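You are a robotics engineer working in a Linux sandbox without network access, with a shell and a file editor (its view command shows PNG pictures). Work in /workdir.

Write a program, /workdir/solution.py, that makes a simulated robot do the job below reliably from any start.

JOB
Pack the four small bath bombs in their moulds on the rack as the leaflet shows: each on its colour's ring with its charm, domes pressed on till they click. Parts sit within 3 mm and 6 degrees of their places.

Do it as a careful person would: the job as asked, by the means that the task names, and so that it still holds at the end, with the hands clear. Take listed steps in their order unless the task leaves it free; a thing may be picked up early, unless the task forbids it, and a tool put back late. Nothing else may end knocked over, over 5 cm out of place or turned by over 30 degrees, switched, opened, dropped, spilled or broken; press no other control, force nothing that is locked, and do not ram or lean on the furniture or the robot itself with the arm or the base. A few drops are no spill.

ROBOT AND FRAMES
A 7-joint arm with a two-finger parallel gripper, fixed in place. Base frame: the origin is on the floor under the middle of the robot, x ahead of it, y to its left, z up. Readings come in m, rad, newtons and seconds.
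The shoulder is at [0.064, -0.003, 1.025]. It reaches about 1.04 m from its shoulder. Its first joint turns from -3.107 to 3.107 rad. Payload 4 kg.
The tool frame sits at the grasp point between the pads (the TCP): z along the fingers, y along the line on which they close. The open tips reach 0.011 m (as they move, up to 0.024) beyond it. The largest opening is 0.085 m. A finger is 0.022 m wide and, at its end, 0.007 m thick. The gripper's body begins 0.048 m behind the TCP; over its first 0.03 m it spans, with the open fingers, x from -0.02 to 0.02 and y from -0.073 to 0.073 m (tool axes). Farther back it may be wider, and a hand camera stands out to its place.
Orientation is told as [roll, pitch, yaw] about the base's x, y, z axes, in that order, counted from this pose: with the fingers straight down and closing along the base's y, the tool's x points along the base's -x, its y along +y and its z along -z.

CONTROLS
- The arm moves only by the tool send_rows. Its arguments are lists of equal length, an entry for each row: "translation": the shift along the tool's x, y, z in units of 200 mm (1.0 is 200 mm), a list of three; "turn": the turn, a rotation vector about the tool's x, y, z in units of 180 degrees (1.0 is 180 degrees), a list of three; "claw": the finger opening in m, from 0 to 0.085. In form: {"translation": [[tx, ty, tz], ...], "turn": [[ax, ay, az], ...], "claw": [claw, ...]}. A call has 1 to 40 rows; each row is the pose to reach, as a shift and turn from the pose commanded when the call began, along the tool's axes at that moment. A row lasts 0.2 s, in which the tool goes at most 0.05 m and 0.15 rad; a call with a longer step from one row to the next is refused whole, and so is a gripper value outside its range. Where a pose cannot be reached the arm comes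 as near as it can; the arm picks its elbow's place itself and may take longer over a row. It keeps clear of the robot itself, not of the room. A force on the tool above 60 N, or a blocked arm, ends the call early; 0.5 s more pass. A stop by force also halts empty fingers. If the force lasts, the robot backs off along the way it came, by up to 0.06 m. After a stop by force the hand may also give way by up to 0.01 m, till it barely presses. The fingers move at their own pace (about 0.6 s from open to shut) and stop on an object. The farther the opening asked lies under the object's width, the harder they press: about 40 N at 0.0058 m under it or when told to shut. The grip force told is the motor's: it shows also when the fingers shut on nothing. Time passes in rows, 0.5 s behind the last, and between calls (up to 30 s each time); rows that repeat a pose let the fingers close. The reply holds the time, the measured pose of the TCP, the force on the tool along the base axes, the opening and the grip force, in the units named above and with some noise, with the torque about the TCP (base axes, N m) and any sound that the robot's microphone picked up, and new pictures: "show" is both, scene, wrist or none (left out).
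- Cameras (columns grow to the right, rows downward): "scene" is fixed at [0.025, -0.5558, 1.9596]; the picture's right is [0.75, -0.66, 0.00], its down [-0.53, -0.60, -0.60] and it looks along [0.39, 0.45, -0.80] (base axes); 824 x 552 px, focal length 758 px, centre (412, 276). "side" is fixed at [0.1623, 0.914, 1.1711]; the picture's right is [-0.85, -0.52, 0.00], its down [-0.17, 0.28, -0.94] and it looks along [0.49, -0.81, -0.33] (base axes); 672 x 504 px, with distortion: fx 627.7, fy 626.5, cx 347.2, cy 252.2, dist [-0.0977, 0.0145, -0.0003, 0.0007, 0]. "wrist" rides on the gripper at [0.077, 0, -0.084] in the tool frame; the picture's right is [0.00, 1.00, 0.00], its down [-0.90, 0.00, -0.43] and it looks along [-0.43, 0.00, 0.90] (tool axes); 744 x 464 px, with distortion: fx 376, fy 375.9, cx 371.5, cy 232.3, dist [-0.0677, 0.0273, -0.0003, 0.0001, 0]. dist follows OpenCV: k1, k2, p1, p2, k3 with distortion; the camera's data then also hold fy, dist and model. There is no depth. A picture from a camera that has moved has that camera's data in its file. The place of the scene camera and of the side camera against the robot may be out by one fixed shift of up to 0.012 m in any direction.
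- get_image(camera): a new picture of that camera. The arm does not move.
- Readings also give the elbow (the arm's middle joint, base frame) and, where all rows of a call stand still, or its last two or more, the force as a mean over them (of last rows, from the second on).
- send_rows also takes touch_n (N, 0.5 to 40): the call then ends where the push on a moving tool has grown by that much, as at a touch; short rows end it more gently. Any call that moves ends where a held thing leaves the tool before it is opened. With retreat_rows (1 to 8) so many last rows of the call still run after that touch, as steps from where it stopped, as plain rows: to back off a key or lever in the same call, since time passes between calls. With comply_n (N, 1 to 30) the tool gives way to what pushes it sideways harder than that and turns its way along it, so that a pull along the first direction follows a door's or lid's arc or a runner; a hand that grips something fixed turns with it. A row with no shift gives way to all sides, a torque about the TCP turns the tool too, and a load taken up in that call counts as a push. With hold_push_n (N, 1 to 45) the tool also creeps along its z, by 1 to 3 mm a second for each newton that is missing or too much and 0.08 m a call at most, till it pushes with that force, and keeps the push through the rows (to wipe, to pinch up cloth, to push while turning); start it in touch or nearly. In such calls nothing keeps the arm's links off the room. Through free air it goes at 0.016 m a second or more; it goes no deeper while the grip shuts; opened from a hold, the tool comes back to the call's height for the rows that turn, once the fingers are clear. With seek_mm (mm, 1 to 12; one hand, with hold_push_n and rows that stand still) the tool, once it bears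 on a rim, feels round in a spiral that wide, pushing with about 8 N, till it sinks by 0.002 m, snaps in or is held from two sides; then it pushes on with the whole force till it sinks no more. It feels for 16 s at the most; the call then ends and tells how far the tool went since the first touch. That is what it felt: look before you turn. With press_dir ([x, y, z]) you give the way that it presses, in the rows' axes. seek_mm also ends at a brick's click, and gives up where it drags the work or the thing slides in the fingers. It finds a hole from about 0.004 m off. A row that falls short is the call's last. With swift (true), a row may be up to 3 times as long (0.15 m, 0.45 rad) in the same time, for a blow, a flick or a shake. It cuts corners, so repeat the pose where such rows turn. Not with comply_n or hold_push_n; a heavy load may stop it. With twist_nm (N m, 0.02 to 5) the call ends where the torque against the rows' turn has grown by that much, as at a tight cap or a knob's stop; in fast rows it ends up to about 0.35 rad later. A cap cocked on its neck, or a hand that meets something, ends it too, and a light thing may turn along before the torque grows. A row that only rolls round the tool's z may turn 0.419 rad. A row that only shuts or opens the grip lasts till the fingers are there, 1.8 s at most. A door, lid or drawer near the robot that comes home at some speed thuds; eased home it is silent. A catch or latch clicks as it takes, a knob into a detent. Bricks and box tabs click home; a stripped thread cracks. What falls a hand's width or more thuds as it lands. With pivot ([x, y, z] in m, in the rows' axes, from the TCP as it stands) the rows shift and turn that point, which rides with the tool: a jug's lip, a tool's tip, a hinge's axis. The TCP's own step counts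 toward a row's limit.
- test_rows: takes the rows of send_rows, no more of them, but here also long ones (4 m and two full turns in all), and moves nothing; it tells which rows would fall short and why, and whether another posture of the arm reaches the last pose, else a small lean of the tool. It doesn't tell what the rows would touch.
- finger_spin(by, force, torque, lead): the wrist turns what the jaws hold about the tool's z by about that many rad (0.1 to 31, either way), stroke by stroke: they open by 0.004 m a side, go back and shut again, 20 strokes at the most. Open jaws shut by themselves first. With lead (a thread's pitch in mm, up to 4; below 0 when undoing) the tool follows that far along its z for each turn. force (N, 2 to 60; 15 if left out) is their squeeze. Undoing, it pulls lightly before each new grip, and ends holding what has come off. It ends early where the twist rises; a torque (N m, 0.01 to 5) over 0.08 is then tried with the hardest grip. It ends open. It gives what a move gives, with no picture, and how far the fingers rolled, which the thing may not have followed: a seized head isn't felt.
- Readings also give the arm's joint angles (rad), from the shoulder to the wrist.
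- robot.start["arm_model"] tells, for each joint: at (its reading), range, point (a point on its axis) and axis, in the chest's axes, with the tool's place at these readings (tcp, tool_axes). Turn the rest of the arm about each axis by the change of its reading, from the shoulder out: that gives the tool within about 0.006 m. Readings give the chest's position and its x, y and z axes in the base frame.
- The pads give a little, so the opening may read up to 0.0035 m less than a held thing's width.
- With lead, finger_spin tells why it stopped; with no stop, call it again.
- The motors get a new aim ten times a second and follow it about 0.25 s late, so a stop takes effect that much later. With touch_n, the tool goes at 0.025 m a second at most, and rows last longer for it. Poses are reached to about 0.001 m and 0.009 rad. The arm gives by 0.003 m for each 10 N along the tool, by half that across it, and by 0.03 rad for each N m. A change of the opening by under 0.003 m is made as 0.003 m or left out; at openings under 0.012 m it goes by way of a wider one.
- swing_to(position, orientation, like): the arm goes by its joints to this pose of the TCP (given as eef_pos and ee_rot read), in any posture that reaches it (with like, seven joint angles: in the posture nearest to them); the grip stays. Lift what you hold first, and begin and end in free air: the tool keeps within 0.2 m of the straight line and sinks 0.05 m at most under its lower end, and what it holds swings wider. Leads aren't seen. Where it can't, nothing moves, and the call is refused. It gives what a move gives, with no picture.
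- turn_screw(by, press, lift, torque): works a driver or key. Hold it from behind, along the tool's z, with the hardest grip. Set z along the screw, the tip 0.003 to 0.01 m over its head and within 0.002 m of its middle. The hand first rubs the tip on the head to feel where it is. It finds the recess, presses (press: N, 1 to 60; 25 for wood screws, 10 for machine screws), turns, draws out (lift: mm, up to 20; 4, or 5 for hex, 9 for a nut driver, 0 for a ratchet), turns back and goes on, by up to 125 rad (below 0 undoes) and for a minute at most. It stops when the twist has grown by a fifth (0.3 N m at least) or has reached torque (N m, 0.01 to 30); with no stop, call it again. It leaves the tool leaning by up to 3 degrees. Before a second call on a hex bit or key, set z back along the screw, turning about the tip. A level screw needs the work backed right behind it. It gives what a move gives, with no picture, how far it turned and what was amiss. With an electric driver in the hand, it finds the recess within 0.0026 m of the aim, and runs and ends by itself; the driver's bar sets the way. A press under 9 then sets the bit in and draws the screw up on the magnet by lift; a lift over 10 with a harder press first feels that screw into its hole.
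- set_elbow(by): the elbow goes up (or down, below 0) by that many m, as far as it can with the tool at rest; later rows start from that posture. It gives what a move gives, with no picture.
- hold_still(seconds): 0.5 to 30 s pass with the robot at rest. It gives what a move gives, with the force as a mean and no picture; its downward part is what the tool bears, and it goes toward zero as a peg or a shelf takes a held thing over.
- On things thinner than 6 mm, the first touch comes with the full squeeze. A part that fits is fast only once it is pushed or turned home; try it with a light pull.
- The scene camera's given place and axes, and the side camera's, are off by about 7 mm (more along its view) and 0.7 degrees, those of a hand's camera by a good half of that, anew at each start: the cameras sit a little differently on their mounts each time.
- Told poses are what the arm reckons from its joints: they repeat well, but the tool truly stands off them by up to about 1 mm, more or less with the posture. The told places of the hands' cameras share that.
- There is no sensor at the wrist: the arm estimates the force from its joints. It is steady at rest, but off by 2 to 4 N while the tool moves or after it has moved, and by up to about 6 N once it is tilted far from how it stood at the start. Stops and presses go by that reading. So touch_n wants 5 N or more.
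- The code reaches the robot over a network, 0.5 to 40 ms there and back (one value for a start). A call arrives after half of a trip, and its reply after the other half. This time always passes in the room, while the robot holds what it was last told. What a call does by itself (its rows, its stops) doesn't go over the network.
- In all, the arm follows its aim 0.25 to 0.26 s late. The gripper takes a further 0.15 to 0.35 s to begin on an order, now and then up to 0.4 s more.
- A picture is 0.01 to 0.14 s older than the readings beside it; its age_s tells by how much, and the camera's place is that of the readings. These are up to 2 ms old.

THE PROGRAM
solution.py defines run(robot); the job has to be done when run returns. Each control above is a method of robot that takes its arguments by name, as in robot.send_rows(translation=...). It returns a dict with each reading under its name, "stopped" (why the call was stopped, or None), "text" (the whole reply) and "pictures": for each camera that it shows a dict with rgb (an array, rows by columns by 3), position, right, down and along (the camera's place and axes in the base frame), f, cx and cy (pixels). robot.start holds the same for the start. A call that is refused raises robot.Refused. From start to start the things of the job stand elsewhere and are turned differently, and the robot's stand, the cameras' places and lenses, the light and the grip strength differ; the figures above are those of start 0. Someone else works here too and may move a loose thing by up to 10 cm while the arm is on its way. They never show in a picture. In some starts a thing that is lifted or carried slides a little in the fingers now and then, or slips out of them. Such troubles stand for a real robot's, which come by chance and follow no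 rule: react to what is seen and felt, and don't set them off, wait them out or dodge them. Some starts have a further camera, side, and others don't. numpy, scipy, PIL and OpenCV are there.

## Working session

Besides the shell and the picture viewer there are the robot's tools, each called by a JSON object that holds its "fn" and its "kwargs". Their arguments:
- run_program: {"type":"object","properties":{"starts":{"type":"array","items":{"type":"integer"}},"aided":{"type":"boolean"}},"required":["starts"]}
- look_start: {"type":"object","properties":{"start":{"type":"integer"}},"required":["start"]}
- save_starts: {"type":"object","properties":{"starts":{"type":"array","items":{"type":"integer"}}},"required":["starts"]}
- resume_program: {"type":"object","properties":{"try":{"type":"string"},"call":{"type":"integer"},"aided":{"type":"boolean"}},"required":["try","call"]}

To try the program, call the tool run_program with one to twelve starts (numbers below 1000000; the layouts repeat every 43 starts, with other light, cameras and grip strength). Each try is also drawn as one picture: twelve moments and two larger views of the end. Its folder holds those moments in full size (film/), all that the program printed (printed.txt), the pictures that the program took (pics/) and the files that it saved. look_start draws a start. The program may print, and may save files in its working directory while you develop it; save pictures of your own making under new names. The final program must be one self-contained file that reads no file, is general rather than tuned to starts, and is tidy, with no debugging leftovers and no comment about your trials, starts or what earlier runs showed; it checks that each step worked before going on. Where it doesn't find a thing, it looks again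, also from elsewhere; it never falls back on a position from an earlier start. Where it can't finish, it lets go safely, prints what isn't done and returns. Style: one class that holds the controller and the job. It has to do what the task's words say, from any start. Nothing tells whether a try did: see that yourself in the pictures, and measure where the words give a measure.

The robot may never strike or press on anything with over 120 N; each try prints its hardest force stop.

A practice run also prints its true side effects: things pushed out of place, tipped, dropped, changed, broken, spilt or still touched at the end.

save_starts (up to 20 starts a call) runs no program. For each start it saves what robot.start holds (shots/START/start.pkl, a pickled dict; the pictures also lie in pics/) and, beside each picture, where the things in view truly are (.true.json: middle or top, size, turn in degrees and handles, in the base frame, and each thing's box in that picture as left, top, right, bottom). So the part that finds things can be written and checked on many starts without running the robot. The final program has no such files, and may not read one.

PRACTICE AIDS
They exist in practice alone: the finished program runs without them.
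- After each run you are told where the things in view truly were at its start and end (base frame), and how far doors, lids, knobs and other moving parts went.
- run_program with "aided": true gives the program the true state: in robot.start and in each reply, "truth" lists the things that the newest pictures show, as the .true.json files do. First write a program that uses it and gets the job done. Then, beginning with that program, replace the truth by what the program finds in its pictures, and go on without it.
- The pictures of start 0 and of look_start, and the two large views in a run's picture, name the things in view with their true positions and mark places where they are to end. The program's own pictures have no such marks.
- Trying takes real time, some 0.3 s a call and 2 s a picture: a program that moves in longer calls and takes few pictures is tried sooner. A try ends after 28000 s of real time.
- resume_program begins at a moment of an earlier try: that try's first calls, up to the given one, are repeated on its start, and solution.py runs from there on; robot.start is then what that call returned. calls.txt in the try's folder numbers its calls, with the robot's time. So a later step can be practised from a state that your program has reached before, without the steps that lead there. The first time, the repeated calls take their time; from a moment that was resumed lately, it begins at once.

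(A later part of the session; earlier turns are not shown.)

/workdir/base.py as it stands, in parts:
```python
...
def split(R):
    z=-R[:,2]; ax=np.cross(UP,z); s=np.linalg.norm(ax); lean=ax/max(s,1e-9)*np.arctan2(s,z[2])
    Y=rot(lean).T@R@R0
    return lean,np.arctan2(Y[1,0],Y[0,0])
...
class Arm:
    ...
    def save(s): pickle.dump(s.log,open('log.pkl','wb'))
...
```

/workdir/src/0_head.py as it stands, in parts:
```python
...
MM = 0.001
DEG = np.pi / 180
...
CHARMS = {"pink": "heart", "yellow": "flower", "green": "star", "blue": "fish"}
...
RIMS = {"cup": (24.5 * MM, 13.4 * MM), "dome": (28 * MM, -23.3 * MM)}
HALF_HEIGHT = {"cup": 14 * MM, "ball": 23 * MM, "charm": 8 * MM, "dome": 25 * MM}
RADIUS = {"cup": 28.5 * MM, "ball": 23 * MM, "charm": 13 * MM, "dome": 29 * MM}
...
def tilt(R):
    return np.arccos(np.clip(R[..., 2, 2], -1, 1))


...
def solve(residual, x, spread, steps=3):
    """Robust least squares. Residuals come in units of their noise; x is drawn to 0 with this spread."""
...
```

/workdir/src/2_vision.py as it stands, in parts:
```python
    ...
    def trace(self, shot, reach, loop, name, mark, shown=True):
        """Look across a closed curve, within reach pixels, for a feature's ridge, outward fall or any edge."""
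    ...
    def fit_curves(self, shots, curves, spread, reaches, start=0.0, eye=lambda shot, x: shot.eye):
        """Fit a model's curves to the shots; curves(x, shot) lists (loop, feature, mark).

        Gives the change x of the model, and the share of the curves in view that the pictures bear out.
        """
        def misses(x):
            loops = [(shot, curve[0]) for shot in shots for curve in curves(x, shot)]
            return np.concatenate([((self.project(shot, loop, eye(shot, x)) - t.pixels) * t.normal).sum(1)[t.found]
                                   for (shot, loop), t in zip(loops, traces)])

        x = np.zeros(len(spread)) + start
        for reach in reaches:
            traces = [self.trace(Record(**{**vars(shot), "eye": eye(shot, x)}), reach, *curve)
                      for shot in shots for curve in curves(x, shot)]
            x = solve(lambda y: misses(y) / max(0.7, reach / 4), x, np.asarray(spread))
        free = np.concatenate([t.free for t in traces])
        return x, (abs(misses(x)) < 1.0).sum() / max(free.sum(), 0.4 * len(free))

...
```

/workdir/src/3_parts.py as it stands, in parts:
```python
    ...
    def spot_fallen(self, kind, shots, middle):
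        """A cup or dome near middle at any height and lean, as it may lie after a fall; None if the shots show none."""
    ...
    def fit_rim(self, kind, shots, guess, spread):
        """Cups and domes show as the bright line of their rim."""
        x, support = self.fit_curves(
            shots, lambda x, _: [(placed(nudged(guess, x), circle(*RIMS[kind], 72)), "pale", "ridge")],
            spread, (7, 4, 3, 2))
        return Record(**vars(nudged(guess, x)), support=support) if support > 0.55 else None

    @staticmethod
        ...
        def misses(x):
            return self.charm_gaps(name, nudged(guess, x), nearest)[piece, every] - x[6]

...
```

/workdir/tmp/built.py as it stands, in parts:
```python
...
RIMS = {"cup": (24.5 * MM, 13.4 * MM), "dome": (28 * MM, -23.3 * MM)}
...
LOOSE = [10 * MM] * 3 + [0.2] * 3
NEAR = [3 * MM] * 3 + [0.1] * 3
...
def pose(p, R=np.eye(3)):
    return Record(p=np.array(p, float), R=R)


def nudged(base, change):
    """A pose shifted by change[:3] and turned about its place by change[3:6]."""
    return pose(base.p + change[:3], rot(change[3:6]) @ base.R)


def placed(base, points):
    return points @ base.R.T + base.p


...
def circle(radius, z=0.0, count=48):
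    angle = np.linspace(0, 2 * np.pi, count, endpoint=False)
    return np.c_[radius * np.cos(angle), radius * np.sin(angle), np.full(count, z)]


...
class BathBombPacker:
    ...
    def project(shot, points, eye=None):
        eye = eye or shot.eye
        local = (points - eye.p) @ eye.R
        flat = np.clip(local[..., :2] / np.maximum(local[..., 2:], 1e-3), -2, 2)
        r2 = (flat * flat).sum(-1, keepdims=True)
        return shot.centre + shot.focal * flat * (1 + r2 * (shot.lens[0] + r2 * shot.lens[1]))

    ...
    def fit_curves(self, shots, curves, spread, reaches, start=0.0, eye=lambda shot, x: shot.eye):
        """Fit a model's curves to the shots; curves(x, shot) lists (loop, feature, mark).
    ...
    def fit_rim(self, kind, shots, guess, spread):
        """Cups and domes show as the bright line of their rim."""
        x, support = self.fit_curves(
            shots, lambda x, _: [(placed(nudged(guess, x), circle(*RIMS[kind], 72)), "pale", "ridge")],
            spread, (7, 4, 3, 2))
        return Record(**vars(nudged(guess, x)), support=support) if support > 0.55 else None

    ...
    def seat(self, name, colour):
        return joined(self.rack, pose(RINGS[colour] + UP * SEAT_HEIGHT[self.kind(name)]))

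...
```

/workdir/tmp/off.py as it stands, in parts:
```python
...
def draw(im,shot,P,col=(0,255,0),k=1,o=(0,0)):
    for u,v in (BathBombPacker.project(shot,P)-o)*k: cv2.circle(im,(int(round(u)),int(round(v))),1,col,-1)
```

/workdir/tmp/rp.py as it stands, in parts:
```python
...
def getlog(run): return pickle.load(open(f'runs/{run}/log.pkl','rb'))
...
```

{"fn": "run_program", "kwargs": {"starts": [4,7,12,16], "aided": true}}

```text
start 4: the program ran to its end; ended at 299 s after 88 calls; force stops 0; side effects: none; picture: runs/019_start4/film.png
truly, at the start (base frame, m): mould rack middle [0.542, -0.052, 0.749], turned -88.0 degrees; mould cup middle [0.469, -0.21, 0.758], turned -90.0 degrees; small pink bath ball middle [0.511, 0.173, 0.767], turned -90.0 degrees; red heart charm middle [0.445, 0.244, 0.756], turned -90.0 degrees; mould cup middle [0.469, -0.297, 0.758], turned -90.0 degrees; small yellow bath ball middle [0.511, 0.321, 0.767], turned -90.0 degrees; purple flower charm middle [0.445, 0.176, 0.756], turned -90.0 degrees; mould cup middle [0.469, -0.384, 0.758], turned -90.0 degrees; small green bath ball middle [0.511, 0.099, 0.767], turned -90.0 degrees; orange star charm middle [0.427, 0.308, 0.755], turned -15.0 degrees; mould cup middle [0.454, -0.47, 0.758], turned 145.0 degrees; small blue bath ball middle [0.511, 0.247, 0.767], turned -90.0 degrees; teal fish charm middle [0.445, 0.108, 0.756], turned -90.0 degrees; mould dome middle [0.555, -0.21, 0.769], turned -90.0 degrees; mould dome middle [0.555, -0.297, 0.769], turned -90.0 degrees; mould dome middle [0.555, -0.384, 0.769], turned -90.0 degrees
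truly, at the end (base frame, m): mould rack middle [0.542, -0.052, 0.749], turned -88.0 degrees; mould cup middle [0.587, -0.094, 0.765], turned -56.0 degrees; small pink bath ball middle [0.511, 0.173, 0.767], turned -90.0 degrees; red heart charm middle [0.445, 0.244, 0.756], turned -90.0 degrees; mould cup middle [0.584, -0.008, 0.765], turned -10.0 degrees; small yellow bath ball middle [0.511, 0.321, 0.767], turned -90.0 degrees; purple flower charm middle [0.445, 0.176, 0.756], turned -90.0 degrees; mould cup middle [0.5, -0.097, 0.765], turned -24.0 degrees; small green bath ball middle [0.511, 0.099, 0.767], turned -90.0 degrees; orange star charm middle [0.427, 0.308, 0.755], turned -15.0 degrees; mould cup middle [0.498, -0.011, 0.765], turned -37.0 degrees; small blue bath ball middle [0.511, 0.247, 0.767], turned -90.0 degrees; teal fish charm middle [0.445, 0.108, 0.756], turned -90.0 degrees; mould dome middle [0.555, -0.21, 0.769], turned -90.0 degrees; mould dome middle [0.555, -0.297, 0.769], turned -90.0 degrees; mould dome middle [0.555, -0.384, 0.769], turned -90.0 degrees
0.7,758.5] t1.3 | err [0.9,-0.7,0.5] t0 support=0.99 n0
 66   229   plan cost 0.4 w 57.0 spare 14.0 lean 6->7 seated True lift 0.0 cpu 0.2
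 68   234     guarded free [-0.5,0.9,-0.1] [-0.5  0.1  0. ]
 68   234   at grasp True [0.1,0.2,-0.1] support=0.82 n0 cup [454.9,-470.7,758.5] t1.3 | err [0.9,-0.7,0.5] t0
 69   235     claw 51.5 56.9 20.1
 70   243   TEST DROP cup [429.2,-113.6,815.8] cup [429.2,-113.6,770.0] t0.0 | err [17.2,16.4,16.0] t1
 70   243   ! travel failed [499.6,-12.7,821.7] [-70.4,-100.9,-5.9]
 70   243   ! lost cup [429.2,-113.6,815.8]
 72   248   inspect True 2 cup [413.5,-130.1,753.6] t0.8 | err [0.5,-0.1,-0.4] t0 support=0.90 n0
 72   248   plan cost 0.8 w 57.0 spare 14.0 lean 7->7 seated True lift 0.0 cpu 0.2
 74   255     guarded free [-0.4,0.2,-0.2] [-1.   1.   0.9]
 74   255   at grasp True [0.0,0.3,-0.1] support=0.92 n0 cup [413.5,-130.1,753.6] t0.8 | err [0.5,-0.1,-0.4] t0
 75   256     claw 51.5 56.4 17.0
 76   260   in hand [0.0,0.0,-0.6] 0.4 support=0.57 n0 cup [499.4,-11.4,803.1] t0.7 | err [1.4,-0.4,0.1] t2
 77   262     guarded free [0.1,0.2,-0.0] [-1.   0.   0.2]
 78   264     guarded free [0.2,-0.3,2.3] [-0.4  1.5  3.4]
 78   264   set down True [0.1,-0.4,0.8]
 79   266     claw 66.0 65.5 0.0
 82   272   inspect True 2 cup [500.1,-12.1,763.7] t0.9 | err [2.1,-1.1,-1.3] t0 support=0.91 n0
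 82   272   misplacement cup 0.59 [1.0,-1.0,-1.1] 0.9
 82   272 REVIEW cup
 84   279   misplacement cup 0.23 [0.5,-0.4,0.1] 0.4
 84   279   misplacement cup 0.26 [0.5,-0.6,0.0] 0.4
 84   279   misplacement cup 0.25 [0.1,-0.7,0.2] 1.5
 84   279   misplacement cup 0.33 [-0.9,-0.4,-0.3] 0.8
 84   279   home
 88   299     claw 85.0 85.2 0.0
Not done: ball on the pink ring, ball on the yellow ring, ball on the green ring, ball on the blue ring, charm on the pink ring, charm on the yellow ring, charm on the green ring, charm on the blue ring, dome on the pink ring, dome on the yellow ring, dome on the green ring, dome on the blue ring
EVENTS
 34   121   ! lost cup [551.1,-96.3,822.6]
 36   127   fallen None none cpu 4.8
 36   127   inspect False 2 cup [551.0,-96.7,769.7] t0.8 | err [12.0,2.3,-8.3] t27 none
 38   137 stock [551.0,-96.7,739.7] tray [486.1,209.7,749.7]
 56   191   ! lost cup [495.7,-147.7,817.5]
 58   196   fallen cup [484.1,-176.0,762.0] t15.0 | err [1.1,-1.0,0.0] t16 support=1.00 n0 cpu 4.0
 62   210   ! lost cup [502.7,-95.7,822.0]
 70   243   ! lost cup [429.2,-113.6,815.8]
 84   279   home
packed 4 calls 89 pics 51 time 298.9

start 7: the program ran to its end; ended at 286 s after 97 calls; force stops 0; side effects: none; picture: runs/019_start7/film.png
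truly, at the start (base frame, m): mould rack middle [0.663, -0.055, 0.749], turned -92.0 degrees; mould cup middle [0.583, -0.213, 0.758], turned -89.0 degrees; small pink bath ball middle [0.611, 0.173, 0.767], turned -90.0 degrees; red heart charm middle [0.545, 0.244, 0.756], turned -90.0 degrees; mould cup middle [0.584, -0.3, 0.758], turned -89.0 degrees; small yellow bath ball middle [0.611, 0.321, 0.767], turned -90.0 degrees; purple flower charm middle [0.545, 0.176, 0.756], turned -90.0 degrees; mould cup middle [0.585, -0.387, 0.758], turned -89.0 degrees; small green bath ball middle [0.611, 0.099, 0.767], turned -90.0 degrees; orange star charm middle [0.555, 0.347, 0.752], turned 75.0 degrees; mould cup middle [0.584, -0.489, 0.758], turned -6.0 degrees; small blue bath ball middle [0.611, 0.247, 0.767], turned -90.0 degrees; teal fish charm middle [0.545, 0.108, 0.756], turned -90.0 degrees; mould dome middle [0.673, -0.196, 0.769], turned -173.0 degrees; mould dome middle [0.67, -0.299, 0.769], turned -89.0 degrees; mould dome middle [0.671, -0.386, 0.769], turned -89.0 degrees
truly, at the end (base frame, m): mould rack middle [0.663, -0.055, 0.749], turned -92.0 degrees; mould cup middle [0.707, -0.012, 0.765], turned -179.0 degrees; small pink bath ball middle [0.611, 0.173, 0.767], turned -90.0 degrees; red heart charm middle [0.545, 0.244, 0.756], turned -90.0 degrees; mould cup middle [0.704, -0.099, 0.765], turned 178.0 degrees; small yellow bath ball middle [0.611, 0.321, 0.767], turned -90.0 degrees; purple flower charm middle [0.545, 0.176, 0.756], turned -90.0 degrees; mould cup middle [0.621, -0.01, 0.765], turned -125.0 degrees; small green bath ball middle [0.611, 0.099, 0.767], turned -90.0 degrees; orange star charm middle [0.555, 0.347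, 0.752], turned 75.0 degrees; mould cup middle [0.619, -0.096, 0.765], turned -160.0 degrees; small blue bath ball middle [0.611, 0.247, 0.767], turned -90.0 degrees; teal fish charm middle [0.545, 0.108, 0.756], turned -90.0 degrees; mould dome middle [0.673, -0.196, 0.769], turned -173.0 degrees; mould dome middle [0.67, -0.299, 0.769], turned -89.0 degrees; mould dome middle [0.671, -0.386, 0.769], turned -89.0 degrees
 seated True lift 0.0 cpu 0.1
 76   228     guarded free [-0.2,-0.3,-0.3] [0.2 0.4 2.5]
 76   228   at grasp True [0.2,-0.3,0.1] support=0.74 n0 cup [584.4,-489.0,757.4] t1.6 | err [0.4,0.0,-0.6] t0
 77   230     claw 51.5 56.8 18.1
 78   233   TEST DROP cup [614.6,-127.1,818.3] cup [614.6,-127.1,770.0] t0.0 | err [4.6,64.9,12.0] t0
 78   233   ! travel failed [618.7,-94.2,821.0] [-4.1,-32.9,-2.7]
 78   233   ! lost cup [614.6,-127.1,818.3]
 80   239   fallen cup [610.9,-192.9,757.1] t1.5 | err [0.9,-0.9,-0.9] t0 support=1.00 n0 cpu 4.2
 80   239   inspect True 2 cup [610.9,-192.9,757.1] t1.5 | err [0.9,-0.9,-0.9] t0 support=1.00 n0
 80   239   plan cost 0.1 w 57.0 spare 14.0 lean 2->0 seated True lift 0.0 cpu 0.2
 82   248     guarded free [0.3,-0.1,0.4] [ 0.5 -0.5  2.2]
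 82   248   at grasp True [-0.2,-0.0,0.0] support=0.89 n0 cup [610.9,-192.9,757.1] t1.5 | err [0.9,-0.9,-0.9] t0
 83   250     claw 51.5 56.4 18.1
 85   259   in hand [0.0,0.0,0.0] 0.0 none cup [619.1,-96.9,801.5] t0.3 | err [0.1,-0.9,-0.5] t2
 86   261     guarded free [0.2,-0.3,0.3] [-0.6 -0.6  3. ]
 87   264     guarded free [0.6,-0.1,1.7] [-1.4 -1.   4.1]
 87   264   set down True [0.6,-0.2,0.2]
 88   265     claw 66.0 65.7 0.1
 91   274   inspect True 2 cup [620.0,-95.8,764.2] t0.7 | err [1.0,0.2,-0.8] t0 support=0.83 n0
 91   274   misplacement cup 0.31 [0.6,0.7,-0.1] 0.7
 91   274 REVIEW cup
 93   279   rack True [-0.4,-0.6,0.0]
 93   279   misplacement cup 0.33 [-0.2,1.0,0.2] 0.6
 93   279   misplacement cup 0.31 [-0.6,-0.7,0.1] 1.3
 93   279   misplacement cup 0.28 [-0.5,0.6,0.4] 0.3
 93   279   misplacement cup 0.29 [0.4,0.6,0.5] 0.5
 93   279   home
 97   286     claw 85.0 85.1 0.0
Not done: ball on the pink ring, ball on the yellow ring, ball on the green ring, ball on the blue ring, charm on the pink ring, charm on the yellow ring, charm on the green ring, charm on the blue ring, dome on the pink ring, dome on the yellow ring, dome on the green ring, dome on the blue ring
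EVENTS
 50   145   ! lost cup [618.1,-43.0,819.5]
 52   151   fallen cup [615.3,-107.9,757.9] t25.5 | err [4.3,11.1,-14.1] t0 support=0.62 n0 cpu 4.7
 52   151   ! no plan cup
 54   162   fallen cup [611.6,-119.6,772.0] t1.0 | err [0.6,-0.6,-0.0] t0 support=0.90 n0 cpu 4.7
 58   178   ! lost cup [616.7,-69.1,817.3]
 78   233   ! lost cup [614.6,-127.1,818.3]
 80   239   fallen cup [610.9,-192.9,757.1] t1.5 | err [0.9,-0.9,-0.9] t0 support=1.00 n0 cpu 4.2
 93   279   home
packed 4 calls 98 pics 50 time 286.3

start 12: the program ran to its end; ended at 228 s after 79 calls; force stops 0; side effects: none; picture: runs/019_start12/film.png
truly, at the start (base frame, m): mould rack middle [0.605, -0.05, 0.749], turned -90.0 degrees; mould cup middle [0.526, -0.209, 0.758], turned -87.0 degrees; small pink bath ball middle [0.557, 0.191, 0.767], turned -89.0 degrees; red heart charm middle [0.489, 0.261, 0.756], turned -89.0 degrees; mould cup middle [0.53, -0.296, 0.758], turned -87.0 degrees; small yellow bath ball middle [0.554, 0.339, 0.767], turned -89.0 degrees; purple flower charm middle [0.491, 0.193, 0.756], turned -89.0 degrees; mould cup middle [0.535, -0.383, 0.758], turned -87.0 degrees; small green bath ball middle [0.558, 0.117, 0.767], turned -89.0 degrees; orange star charm middle [0.486, 0.361, 0.753], turned 114.0 degrees; mould cup middle [0.535, -0.488, 0.758], turned 110.0 degrees; small blue bath ball middle [0.555, 0.265, 0.767], turned -89.0 degrees; teal fish charm middle [0.492, 0.125, 0.756], turned -89.0 degrees; mould dome middle [0.612, -0.204, 0.769], turned -87.0 degrees; mould dome middle [0.616, -0.291, 0.769], turned -87.0 degrees; mould dome middle [0.621, -0.378, 0.769], turned -87.0 degrees
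truly, at the end (base frame, m): mould rack middle [0.605, -0.05, 0.749], turned -90.0 degrees; mould cup middle [0.649, -0.007, 0.765], turned 146.0 degrees; small pink bath ball middle [0.557, 0.191, 0.767], turned -89.0 degrees; red heart charm middle [0.489, 0.261, 0.756], turned -89.0 degrees; mould cup middle [0.649, -0.093, 0.765], turned -165.0 degrees; small yellow bath ball middle [0.554, 0.339, 0.767], turned -89.0 degrees; purple flower charm middle [0.491, 0.193, 0.756], turned -89.0 degrees; mould cup middle [0.563, -0.007, 0.765], turned 132.0 degrees; small green bath ball middle [0.558, 0.117, 0.767], turned -89.0 degrees; orange star charm middle [0.486, 0.361, 0.753], turned 114.0 degrees; mould cup middle [0.562, -0.093, 0.765], turned 44.0 degrees; small blue bath ball middle [0.555, 0.265, 0.767], turned -89.0 degrees; teal fish charm middle [0.492, 0.125, 0.756], turned -89.0 degrees; mould dome middle [0.612, -0.204, 0.769], turned -87.0 degrees; mould dome middle [0.616, -0.291, 0.769], turned -87.0 degrees; mould dome middle [0.621, -0.378, 0.769], turned -87.0 degrees
an 2->0 seated True lift 0.0 cpu 0.2
 50   152     guarded free [0.0,0.3,0.5] [ 0.4 -0.4  3.5]
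 50   152   at grasp True [-0.7,0.0,-0.1] support=0.75 n0 cup [549.1,-203.8,757.1] t2.1 | err [1.1,1.2,-0.9] t0
 51   154     claw 51.5 56.8 19.8
 52   158   in hand [0.0,0.0,0.0] 0.0 none cup [562.8,-5.0,802.1] t0.0 | err [-0.2,2.0,-0.9] t2
 53   160     guarded free [-0.6,-0.1,-0.2] [ 1.5 -1.7  1.9]
 54   161     guarded free [-0.5,-0.1,0.0] [ 1.4 -1.7  1.9]
 55   163     guarded free [0.8,-0.0,1.8] [-0.1 -0.4  5.7]
 55   163   set down True [0.9,0.0,0.3]
 56   165     claw 66.0 66.0 0.1
 59   172   inspect True 2 cup [563.4,-5.8,764.2] t0.9 | err [0.4,1.2,-0.8] t0 support=0.92 n0
 59   172   misplacement cup 0.42 [1.2,-0.4,-0.2] 0.9
 59   172 BRING cup blue
 61   180   inspect True 2 cup [535.3,-486.9,758.0] t0.4 | err [0.3,1.1,0.0] t0 support=0.94 n0
 61   180   plan cost 0.1 w 57.0 spare 14.0 lean 0->0 seated True lift 0.0 cpu 0.1
 63   185     guarded free [0.2,-0.3,-0.4] [1.  0.3 2.2]
 63   185   at grasp True [0.2,0.2,-0.1] support=0.83 n0 cup [535.3,-486.9,758.0] t0.4 | err [0.3,1.1,0.0] t0
 64   186     claw 51.5 55.6 18.1
 65   190   in hand [0.0,-0.0,0.2] 0.5 support=0.79 n0 cup [559.8,-91.2,802.6] t0.5 | err [-0.2,1.8,-0.4] t0
 66   192     guarded free [0.6,-0.6,-0.3] [ 1.  -0.9  1.2]
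 67   193     guarded free [0.1,1.4,0.0] [ 0.9 -1.9  0.6]
 68   194     guarded free [-0.2,-1.0,0.0] [ 1.1 -0.6  0.5]
 69   196     guarded TOUCH [-0.2,0.4,2.5] [ 0.3 -0.9  3. ]
 69   196   set down True [-0.2,0.3,1.0]
 70   198     claw 66.0 66.0 0.2
 73   205   inspect True 2 cup [562.9,-92.1,764.3] t0.4 | err [0.9,0.9,-0.7] t0 support=1.00 n0
 73   205   misplacement cup 0.15 [0.4,-0.3,-0.0] 0.4
 73   205 REVIEW cup
 75   210   misplacement cup 0.36 [1.1,0.2,0.0] 1.9
 75   210   misplacement cup 0.41 [1.1,-0.2,-0.4] 1.2
 75   210   misplacement cup 0.34 [0.9,-0.2,-0.5] 1.9
 75   210   misplacement cup 0.29 [0.4,-0.7,-0.4] 1.2
 75   210   home
 79   228     claw 85.0 84.8 0.1
Not done: ball on the pink ring, ball on the yellow ring, ball on the green ring, ball on the blue ring, charm on the pink ring, charm on the yellow ring, charm on the green ring, charm on the blue ring, dome on the pink ring, dome on the yellow ring, dome on the green ring, dome on the blue ring
EVENTS
 46   137   ! lost cup [552.3,-160.9,822.9]
 48   143   fallen cup [549.1,-203.8,757.1] t2.1 | err [1.1,1.2,-0.9] t0 support=0.87 n0 cpu 3.3
 75   210   home
packed 4 calls 80 pics 41 time 228.2

start 16: the program ran to its end; ended at 305 s after 97 calls; force stops 0; side effects: none; picture: runs/019_start16/film.png
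truly, at the start (base frame, m): mould rack middle [0.663, -0.046, 0.749], turned -93.0 degrees; mould cup middle [0.549, -0.204, 0.758], turned -91.0 degrees; small pink bath ball middle [0.611, 0.173, 0.767], turned -90.0 degrees; red heart charm middle [0.524, 0.27, 0.759], turned -113.0 degrees; mould cup middle [0.547, -0.291, 0.758], turned -91.0 degrees; small yellow bath ball middle [0.611, 0.321, 0.767], turned -90.0 degrees; purple flower charm middle [0.539, 0.358, 0.759], turned -120.0 degrees; mould cup middle [0.546, -0.378, 0.758], turned -91.0 degrees; small green bath ball middle [0.611, 0.099, 0.767], turned -90.0 degrees; orange star charm middle [0.546, 0.312, 0.756], turned -90.0 degrees; mould cup middle [0.545, -0.465, 0.758], turned -91.0 degrees; small blue bath ball middle [0.611, 0.247, 0.767], turned -90.0 degrees; teal fish charm middle [0.545, 0.108, 0.756], turned -90.0 degrees; mould dome middle [0.635, -0.206, 0.769], turned -91.0 degrees; mould dome middle [0.633, -0.293, 0.769], turned -91.0 degrees; mould dome middle [0.632, -0.38, 0.769], turned -91.0 degrees
truly, at the end (base frame, m): mould rack middle [0.663, -0.046, 0.749], turned -93.0 degrees; mould cup middle [0.707, -0.005, 0.765], turned -78.0 degrees; small pink bath ball middle [0.611, 0.173, 0.767], turned -90.0 degrees; red heart charm middle [0.524, 0.27, 0.759], turned -113.0 degrees; mould cup middle [0.704, -0.091, 0.765], turned 176.0 degrees; small yellow bath ball middle [0.611, 0.321, 0.767], turned -90.0 degrees; purple flower charm middle [0.539, 0.358, 0.759], turned -120.0 degrees; mould cup middle [0.618, -0.087, 0.765], turned 179.0 degrees; small green bath ball middle [0.611, 0.099, 0.767], turned -90.0 degrees; orange star charm middle [0.546,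 0.312, 0.756], turned -90.0 degrees; mould cup middle [0.622, 0.0, 0.765], turned 79.0 degrees; small blue bath ball middle [0.611, 0.247, 0.767], turned -90.0 degrees; teal fish charm middle [0.545, 0.108, 0.756], turned -90.0 degrees; mould dome middle [0.635, -0.206, 0.769], turned -91.0 degrees; mould dome middle [0.633, -0.293, 0.769], turned -91.0 degrees; mould dome middle [0.632, -0.38, 0.769], turned -91.0 degrees
09.9] cup [523.0,-233.8,770.0] t0.0 | err [-5.0,22.2,10.0] t4
 77   247   ! travel failed [622.2,-1.0,822.0] [-99.1,-232.8,-12.0]
 77   247   ! lost cup [523.0,-233.8,809.9]
 79   252   inspect True 2 cup [529.1,-256.7,758.4] t2.0 | err [1.1,-0.7,0.4] t0 support=0.82 n0
 79   252   plan cost 0.1 w 57.0 spare 14.0 lean 2->0 seated True lift 0.0 cpu 0.2
 81   258     guarded free [-0.4,0.3,-0.5] [0.3 0.2 2.3]
 81   258   at grasp True [0.6,1.0,-0.1] support=0.96 n0 cup [529.1,-256.7,758.4] t2.0 | err [1.1,-0.7,0.4] t0
 82   260     claw 51.5 56.4 17.7
 83   264   rack True [-0.4,-1.0,0.0]
 83   264   in hand [0.0,0.0,0.0] 0.0 none cup [622.8,-2.0,803.2] t0.3 | err [-0.2,-2.0,0.2] t2
 84   266     guarded free [0.6,0.9,-0.3] [0.8 1.2 2.7]
 85   267     guarded free [-0.4,-0.8,-0.0] [0.6 1.8 2. ]
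 86   268     guarded free [0.2,0.1,-0.6] [-0.3  1.8  2.4]
 87   270     guarded free [0.5,-0.0,2.6] [-1.8  1.2  6.8]
 87   270   set down True [0.7,0.0,1.1]
 88   272     claw 66.0 66.8 0.1
 91   280   inspect True 2 cup [623.1,-1.8,763.7] t0.6 | err [1.1,-1.8,-1.3] t0 support=0.81 n0
 91   280   misplacement cup 0.42 [1.0,0.2,-0.7] 0.6
 91   280 REVIEW cup
 93   286   rack True [-1.3,-0.2,0.0]
 93   286   misplacement cup 0.35 [0.7,-0.2,-0.3] 2.1
 93   286   misplacement cup 0.55 [1.4,-1.0,0.2] 0.6
 93   286   misplacement cup 0.3 [0.9,-0.1,0.0] 1.3
 93   286   misplacement cup 0.48 [1.0,-1.0,0.3] 2.6
 93   286   home
 97   305     claw 85.0 85.2 0.1
Not done: ball on the pink ring, ball on the yellow ring, ball on the green ring, ball on the blue ring, charm on the pink ring, charm on the yellow ring, charm on the green ring, charm on the blue ring, dome on the pink ring, dome on the yellow ring, dome on the green ring, dome on the blue ring
EVENTS
 22    86   ! lost cup [643.5,-88.6,811.4]
 30   109   set down False [-0.3,-0.8,3.9]
 53   165   fallen cup [617.0,-379.2,766.0] t0.9 | err [64.0,-83.2,8.0] t0 support=0.99 n0 cpu 2.4
 55   174   at grasp False None none cup [617.0,-379.2,766.0] t0.9 | err [64.0,-83.2,8.0] t0
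 56   176   ! pick failed cup
 58   182   ! no plan cup
 58   182 !! FAILED cup green
 60   189   fallen None none cpu 2.3
 61   194   fallen None none cpu 3.6
 61   194   inspect False 3 cup [624.7,-383.2,758.3] t0.5 | err [71.7,-87.2,0.3] t0 none
 63   204 stock [624.7,-383.2,739.4] tray [585.9,208.5,749.4]
 69   225   ! lost cup [618.2,-87.0,820.6]
 77   247   ! lost cup [523.0,-233.8,809.9]
 93   286   home
packed 4 calls 98 pics 56 time 305.2
```

```bash
cd /workdir && cat > tmp/u3.py <<'E'
from tmp.t11 import *
ims=[]
for run,ks,p in (('019_start16',[52,53],[.617,-.3792,.766]),('019_start4',[35,36],[.539,-.099,.778])):
    b,S=at(run,ks)
    for s in S:
        im=s.raw.copy(); draw(im,s,np.array(p)+circle(*RIMS['cup'],24))
        u,v=b.project(s,np.array(p)).astype(int)
        ims.append(cv2.resize(np.pad(im,((300,300),(300,300),(0,0)))[v+300-130:v+300+130,u+300-180:u+300+180],None,fx=1.6,fy=1.6,interpolation=cv2.INTER_CUBIC))
    print([(np.round(np.array(t['centre'])*1e3).astype(int).tolist(),t['tilt']) for t in S[-1].truth if 'mould' in t['name']])
Image.fromarray(np.vstack([np.hstack(ims[:2]),np.hstack(ims[2:])])).save('tmp/a.png')
E
python -m tmp.u3; sed -n '/^ 5[0-9] /p' runs/019_start16/printed.txt | head -12
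```

```text
[([663, -46, 749], 0), ([707, -5, 765], 0), ([704, -91, 765], 0), ([553, -296, 758], 0), ([545, -465, 758], 0), ([635, -206, 769], 0), ([633, -293, 769], 0), ([632, -380, 769], 0)]
[([542, -52, 749], 0), ([587, -94, 765], 0), ([539, -99, 778], 27), ([469, -384, 758], 0), ([454, -470, 758], 0), ([555, -210, 769], 0), ([555, -297, 769], 0), ([555, -384, 769], 0)]
 51   159   inspect True 2 cup [705.7,-91.4,763.5] t0.4 | err [1.7,-0.4,-1.5] t0 support=0.62 n0
 51   159   misplacement cup 0.64 [1.6,-0.5,-0.9] 0.4
 51   159 BRING cup green
 53   165   fallen cup [617.0,-379.2,766.0] t0.9 | err [64.0,-83.2,8.0] t0 support=0.99 n0 cpu 2.4
 53   165   inspect True 2 cup [617.0,-379.2,766.0] t0.9 | err [64.0,-83.2,8.0] t0 support=0.99 n0
 53   165   plan cost 9.5 w 57.0 spare 14.0 lean 31->30 seated True lift 0.0 cpu 0.1
 55   174     guarded free [-0.1,0.3,-0.2] [-1.7  1.   4.5]
 55   174   at grasp False None none cup [617.0,-379.2,766.0] t0.9 | err [64.0,-83.2,8.0] t0
 56   176   ! pick failed cup
 58   182   inspect True 2 cup [624.7,-383.2,758.3] t0.5 | err [71.7,-87.2,0.3] t0 support=0.58 n0
 58   182   ! no plan cup
 58   182 !! FAILED cup green
```

View /workdir/tmp/a.png

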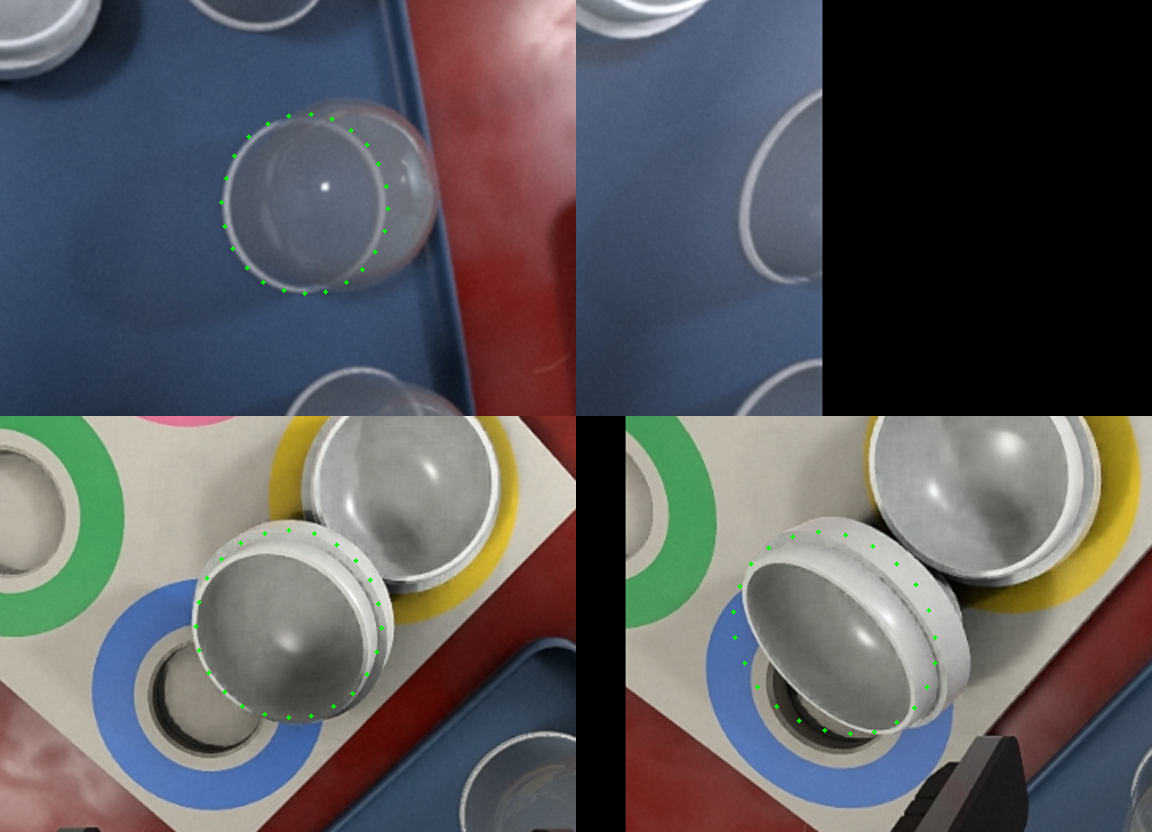

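```bash
cd /workdir && cat > tmp/u4.py <<'E'
from tmp.t11 import *
import glob,re,sys
def sup(b,s,f,kind,mode,r=.0237):
    c={'ridge':lambda x,_:[(placed(f,circle(*RIMS[kind],72)),'pale','ridge')],'edge':lambda x,_:[(placed(f,circle(r,.014,72)),'dark','fall')]}[mode]
    return b.fit_curves([s],c,[1e-6]*6,(2,))[1]
R={'ridge':[],'edge':[],'dome':[],'ph':[],'phe':[]}; rad=[]
for run in [r.split('/')[-1] for r in sorted(glob.glob('runs/01[679]_*'))]:
    for m in re.finditer(r'^ *(\d+) +\d+ +inspect True 2 (cup|dome) (\[[^\]]*\])',open(f'runs/{run}/printed.txt').read().split('EVENTS')[0],re.M):
        k=int(m[1]); b,S=at(run,[k-1,k]); g=pose(np.array(eval(m[3]))/1e3); f=b.fit_rim(m[2],S,g,NEAR)
        if not f: continue
        if m[2]=='cup':
            R['ridge'].append(sorted(sup(b,s,f,'cup','ridge') for s in S))
            x,su=b.fit_curves(S,lambda x,_:[(placed(nudged(f,x),circle(.0237+x[6],.0137,72)),'dark','fall')],[1e-3]*3+[.05]*3+[1e-3],(3,2,2)); rad.append(np.r_[x*1e3,su])
        else:
            R['dome'].append(sorted(sup(b,s,f,'dome','ridge') for s in S))
            for i in (0,1):
                e=S[i].eye.p; c=f.p-[0,0,.0233]; p=e+(c-e)*24.5/28-[0,0,.0134]; ph=b.fit_rim('cup',S,pose(p),LOOSE)
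                if ph: R['ph'].append(sorted(sup(b,s,ph,'cup','ridge') for s in S))
for n,v in R.items():
    if v: print(n,len(v),np.percentile(np.array(v)[:,0],[0,2,10,50,90,100]).round(2),np.percentile(np.array(v)[:,1],[0,2,10,50,90,100]).round(2))
print(np.percentile(rad,[2,10,50,90,98],axis=0).round(2))
E
time python -m tmp.u4
```

```text
ridge 156 [0.   0.37 0.61 0.85 1.   1.  ] [0.62 0.7  0.86 1.   1.   1.  ]
dome 48 [0.15 0.2  0.31 0.49 0.88 0.92] [0.57 0.74 0.9  0.96 0.99 1.  ]
ph 4 [0.06 0.06 0.07 0.11 0.13 0.14] [0.36 0.39 0.52 0.9  0.97 0.99]
[[-1.170e+00 -2.800e-01 -6.100e-01 -1.273e+01 -3.237e+01 -8.000e-01
  -4.400e-01  6.900e-01]
 [-6.400e-01 -1.400e-01 -3.500e-01 -6.330e+00 -1.295e+01 -4.900e-01
  -3.700e-01  8.100e-01]
 [-8.000e-02  4.000e-02 -1.100e-01  3.900e+00  7.100e-01  2.000e-02
  -2.400e-01  9.600e-01]
 [ 1.900e-01  3.400e-01  3.100e-01  1.479e+01  1.490e+01  6.400e-01
  -1.200e-01  1.000e+00]
 [ 3.100e-01  5.800e-01  7.100e-01  2.388e+01  2.062e+01  1.080e+00
  -6.000e-02  1.000e+00]]
real	0m23.642s
user	0m23.476s
sys	0m0.244s
```

```bash
cd /workdir && python - <<'E'
from tmp.ed import sub
sub('src/3_parts.py','''        """Cups and domes show as the bright line of their rim."""
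        x, support = self.fit_curves(
            shots, lambda x, _: [(placed(nudged(guess, x), circle(*RIMS[kind], 72)), "pale", "ridge")],
            spread, (7, 4, 3, 2))
        return Record(**vars(nudged(guess, x)), support=support) if support > 0.55 else None
''','''        """Cups and domes show as the bright line of their rim, a cup also by its darker inside.

        In a single shot the one can pass for the other, so it takes two to be sure.
        """
        def curves(x, _):
            rim = [(placed(nudged(guess, x), circle(*RIMS[kind], 72)), "pale", "ridge")]
            return rim + [(placed(nudged(guess, x), circle(*CUP_MOUTH, 72)), "dark", "fall")] * (kind == "cup")

        x, support = self.fit_curves(shots, curves, spread, (7, 4, 3, 2))
        if support < 0.55:
            return None
        agreeing = sum(self.fit_curves([shot], curves, spread, (), x)[1] > 0.3 for shot in shots)
        return Record(**vars(nudged(guess, x)), support=support, sure=agreeing >= min(len(shots), 2))
''')
sub('src/2_vision.py','''        x = np.zeros(len(spread)) + start
        for reach in reaches:
            traces = [self.trace(Record(**{**vars(shot), "eye": eye(shot, x)}), reach, *curve)
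                      for shot in shots for curve in curves(x, shot)]
            x = solve(lambda y: misses(y) / max(0.7, reach / 4), x, np.asarray(spread))
''','''        x = np.zeros(len(spread)) + start
        for reach in reaches or [2]:
            traces = [self.trace(Record(**{**vars(shot), "eye": eye(shot, x)}), reach, *curve)
                      for shot in shots for curve in curves(x, shot)]
            x = solve(lambda y: misses(y) / max(0.7, reach / 4), x, np.asarray(spread), 3 if reaches else 0)
''')
sub('src/0_head.py','''HALF_HEIGHT = {''','''CUP_MOUTH = (23.45 * MM, 13.6 * MM)
HALF_HEIGHT = {''')
E
cat > tmp/u5.py <<'E'
from tmp.t11 import *
import glob,re,sys
for run in [r.split('/')[-1] for g in sys.argv[1:] for r in sorted(glob.glob('runs/'+g))]:
    txt=open(f'runs/{run}/printed.txt').read().split('EVENTS')[0]; L=getlog(run)
    for m in re.finditer(r'^ *(\d+) +\d+ +! lost (cup|dome) (\[[^\]]*\])',txt,re.M):
        k=int(m[1]); ks=[i for i in range(k+1,k+6) if 'wrist' in (L[i][2].get('pictures') or {})][:2]; b,S=at(run,ks); p=np.array(eval(m[3]))/1e3; p[2]=.77; kind=m[2]
        T=[t for t in S[-1].truth if t['name']=='mould '+kind]
        for c in CHARMS:
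            s=b.seat('cup',c)
            if any(np.linalg.norm(t['centre']-s.p)<.004 for t in S[-1].truth if t['name']=='mould cup'): b.parts.append(Record(name='cup',p=s.p,R=s.R)); b.packed['cup',c]=b.parts[-1]
        T=[t for t in T if all(np.linalg.norm(t['centre']-q.p)>.004 for q in b.parts)]
        t=min(T,key=lambda t:np.linalg.norm(t['centre']-p)) if T else None; f=b.spot_fallen(kind,S,p)
        print(run,k,kind,t and ((t['centre']-p)*1e3).round(),t and t['tilt'],'->',f and f'{((f.p-p)*1e3).round()} t{tilt(f.R)/DEG:.0f} {f.support:.2f} {f.sure}')
E
time python -m tmp.u5 '019_*' 017_start26
```

```text
019_start12 46 cup [ -4. -44. -12.] 0 -> [ -3. -43. -13.] t1 0.92 True
019_start16 22 cup [-9. -7.  2.] 0 -> [-9. -8.  1.] t1 0.73 True
019_start16 69 cup [ -73. -378.  -12.] 0 -> None
019_start16 77 cup [  5. -22. -12.] 0 -> [  6. -22. -12.] t2 0.83 True
019_start4 34 cup [-12.  -3.   8.] 27 -> [-11.  -3.   8.] t27 0.75 True
019_start4 56 cup [-13. -27.  -8.] 16 -> [-12. -28.  -8.] t15 0.98 True
019_start4 62 cup [ -49. -374.  -12.] 0 -> None
019_start4 70 cup [-16. -16. -16.] 0 -> [-16. -17. -16.] t1 0.92 True
019_start7 50 cup [ -7. -76.   2.] 0 -> [ -3. -65. -12.] t27 0.57 True
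019_start7 58 cup [-1. -7.  2.] 0 -> [ 1. -8.  2.] t0 0.84 True
019_start7 78 cup [ -5. -65. -12.] 0 -> [ -4. -66. -13.] t1 1.00 True
017_start26 47 cup [ -1. -28.   2.] 0 -> [ -2. -29.   1.] t1 0.72 True
real	0m54.076s
user	0m50.634s
sys	0m6.461s
```

```bash
cd /workdir && cat > tmp/u4.py <<'E'
from tmp.t11 import *
import glob,re,sys
def sup(b,s,f,kind):
    c=lambda x,_:[(placed(f,circle(*RIMS[kind],72)),'pale','ridge')]+[(placed(f,circle(*CUP_MOUTH,72)),'dark','fall')]*(kind=='cup')
    return b.fit_curves([s],c,[1e-6]*6,())[1]
R={'cup':[],'dome':[],'phcup':[],'phdome':[]}; E={'cup':[],'dome':[]}
for run in [r.split('/')[-1] for r in sorted(glob.glob('runs/01[679]_*'))]:
    for m in re.finditer(r'^ *(\d+) +\d+ +inspect True 2 (cup|dome) (\[[^\]]*\])',open(f'runs/{run}/printed.txt').read().split('EVENTS')[0],re.M):
        k=int(m[1]); b,S=at(run,[k-1,k]); g=pose(np.array(eval(m[3]))/1e3); f=b.fit_rim(m[2],S,g,LOOSE)
        if not f: print('none',run,k); continue
        R[m[2]].append(sorted(sup(b,s,f,m[2]) for s in S)+[f.support])
        T=[t for t in S[-1].truth if t['name']=='mould '+m[2] and np.linalg.norm(t['centre']-f.p)<.005]
        if T: E[m[2]].append(np.r_[(f.p-T[0]['centre'])*1e3,(g.p-T[0]['centre'])*1e3,tilt(f.R)/DEG-T[0]['tilt']])
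        o='cup' if m[2]=='dome' else 'dome'
        for i in (0,1):
            e=S[i].eye.p; c=f.p+[0,0,RIMS[m[2]][1]]; p=e+(c-e)*RIMS[o][0]/RIMS[m[2]][0]-[0,0,RIMS[o][1]]; ph=b.fit_rim(o,S,pose(p),LOOSE)
            if ph: R['ph'+o].append(sorted(sup(b,s,ph,o) for s in S)+[ph.support])
for n,v in R.items():
    if v: print(n,len(v),*[np.percentile(np.array(v)[:,i],[0,2,10,50,90,100]).round(2) for i in range(3)])
for n,v in E.items(): print(n,np.mean(v,0).round(2),np.std(v,0).round(2))
E
time python -m tmp.u4
```

```text
none 016_start1 45
none 016_start42 32
none 017_start29 198
none 019_start16 24
none 019_start16 39
none 019_start4 40
none 019_start7 52
cup 154 [0.   0.37 0.6  0.87 0.99 1.  ] [0.7  0.76 0.86 0.99 1.   1.  ] [0.55 0.62 0.73 0.91 0.99 1.  ]
dome 47 [0.15 0.2  0.31 0.49 0.87 0.93] [0.54 0.55 0.81 0.96 0.99 1.  ] [0.58 0.62 0.67 0.77 0.93 0.96]
phdome 17 [0.   0.   0.02 0.07 0.52 1.  ] [0.04 0.05 0.11 0.88 1.   1.  ] [0.56 0.56 0.56 0.58 0.82 1.  ]
cup [ 0.17  0.35 -0.07  0.23  0.31 -0.09  0.5 ] [0.75 0.83 0.59 0.8  0.85 0.64 0.46]
dome [-0.66  0.49  0.27 -0.67  0.49  0.25  0.5 ] [0.68 0.65 0.73 0.67 0.67 0.71 0.26]
real	0m31.644s
user	0m31.620s
sys	0m0.198s
```

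```bash
cd /workdir && cat > tmp/u6.py <<'E'
from tmp.t11 import *
import re
ims=[]
for run,k in (('016_start1',45),('016_start42',32),('019_start16',24),('019_start16',39),('019_start4',40),('017_start29',198)):
    m=re.search(rf'^ *{k} +\d+ +inspect True 2 (cup|dome) (\[[^\]]*\]).*',open(f'runs/{run}/printed.txt').read(),re.M); print(m[0])
    b,S=at(run,[k-1,k]); g=pose(np.array(eval(m[2]))/1e3); kind=m[1]
    for s in S:
        print('   ',[round(b.fit_curves([s],lambda x,_:[c],[1e-6]*6,())[1],2) for c in ((placed(g,circle(*RIMS[kind],72)),'pale','ridge'),(placed(g,circle(*CUP_MOUTH,72)),'dark','fall'))])
        im=s.raw.copy(); u,v=b.project(s,g.p).astype(int)
        ims.append(cv2.resize(np.pad(im,((300,300),(300,300),(0,0)))[v+300-95:v+300+95,u+300-95:u+300+95],None,fx=1.5,fy=1.5,interpolation=cv2.INTER_CUBIC))
Image.fromarray(np.vstack([np.hstack(ims[i:i+4]) for i in (0,4,8)])).save('tmp/a.png')
E
python -m tmp.u6
```

```text
 45   145   inspect True 2 cup [671.0,150.9,764.6] t5.5 | err [1.0,0.9,-0.4] t0 support=0.66
    [np.float64(0.4), np.float64(0.81)]
    [np.float64(0.26), np.float64(0.25)]
 32   112   inspect True 2 cup [528.4,-291.0,757.5] t0.7 | err [-0.6,0.0,-0.5] t0 support=0.99
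    [np.float64(1.0), np.float64(1.0)]
    [np.float64(1.0), np.float64(1.0)]
 24    93   inspect True 2 cup [635.4,-96.3,770.8] t0.8 | err [1.4,-0.3,-1.2] t0 support=0.66 n0
    [np.float64(0.64), np.float64(0.26)]
    [np.float64(0.6), np.float64(0.53)]
 39   127   inspect True 2 cup [708.9,-4.9,763.5] t1.6 | err [1.9,0.1,-1.5] t0 support=0.60 n0
    [np.float64(0.56), np.float64(0.29)]
    [np.float64(0.56), np.float64(0.38)]
 40   145   inspect True 2 cup [539.8,-99.4,777.7] t25.3 | err [0.8,-0.4,-0.3] t27 support=0.83 n0
    [np.float64(0.19), np.float64(0.26)]
    [np.float64(0.11), np.float64(0.15)]
198   643   inspect True 2 dome [545.8,-253.4,769.6] t2.6 | err [-1.2,0.6,0.6] t0 support=0.72 n0
    [np.float64(0.44), np.float64(0.0)]
    [np.float64(0.25), np.float64(0.0)]
```

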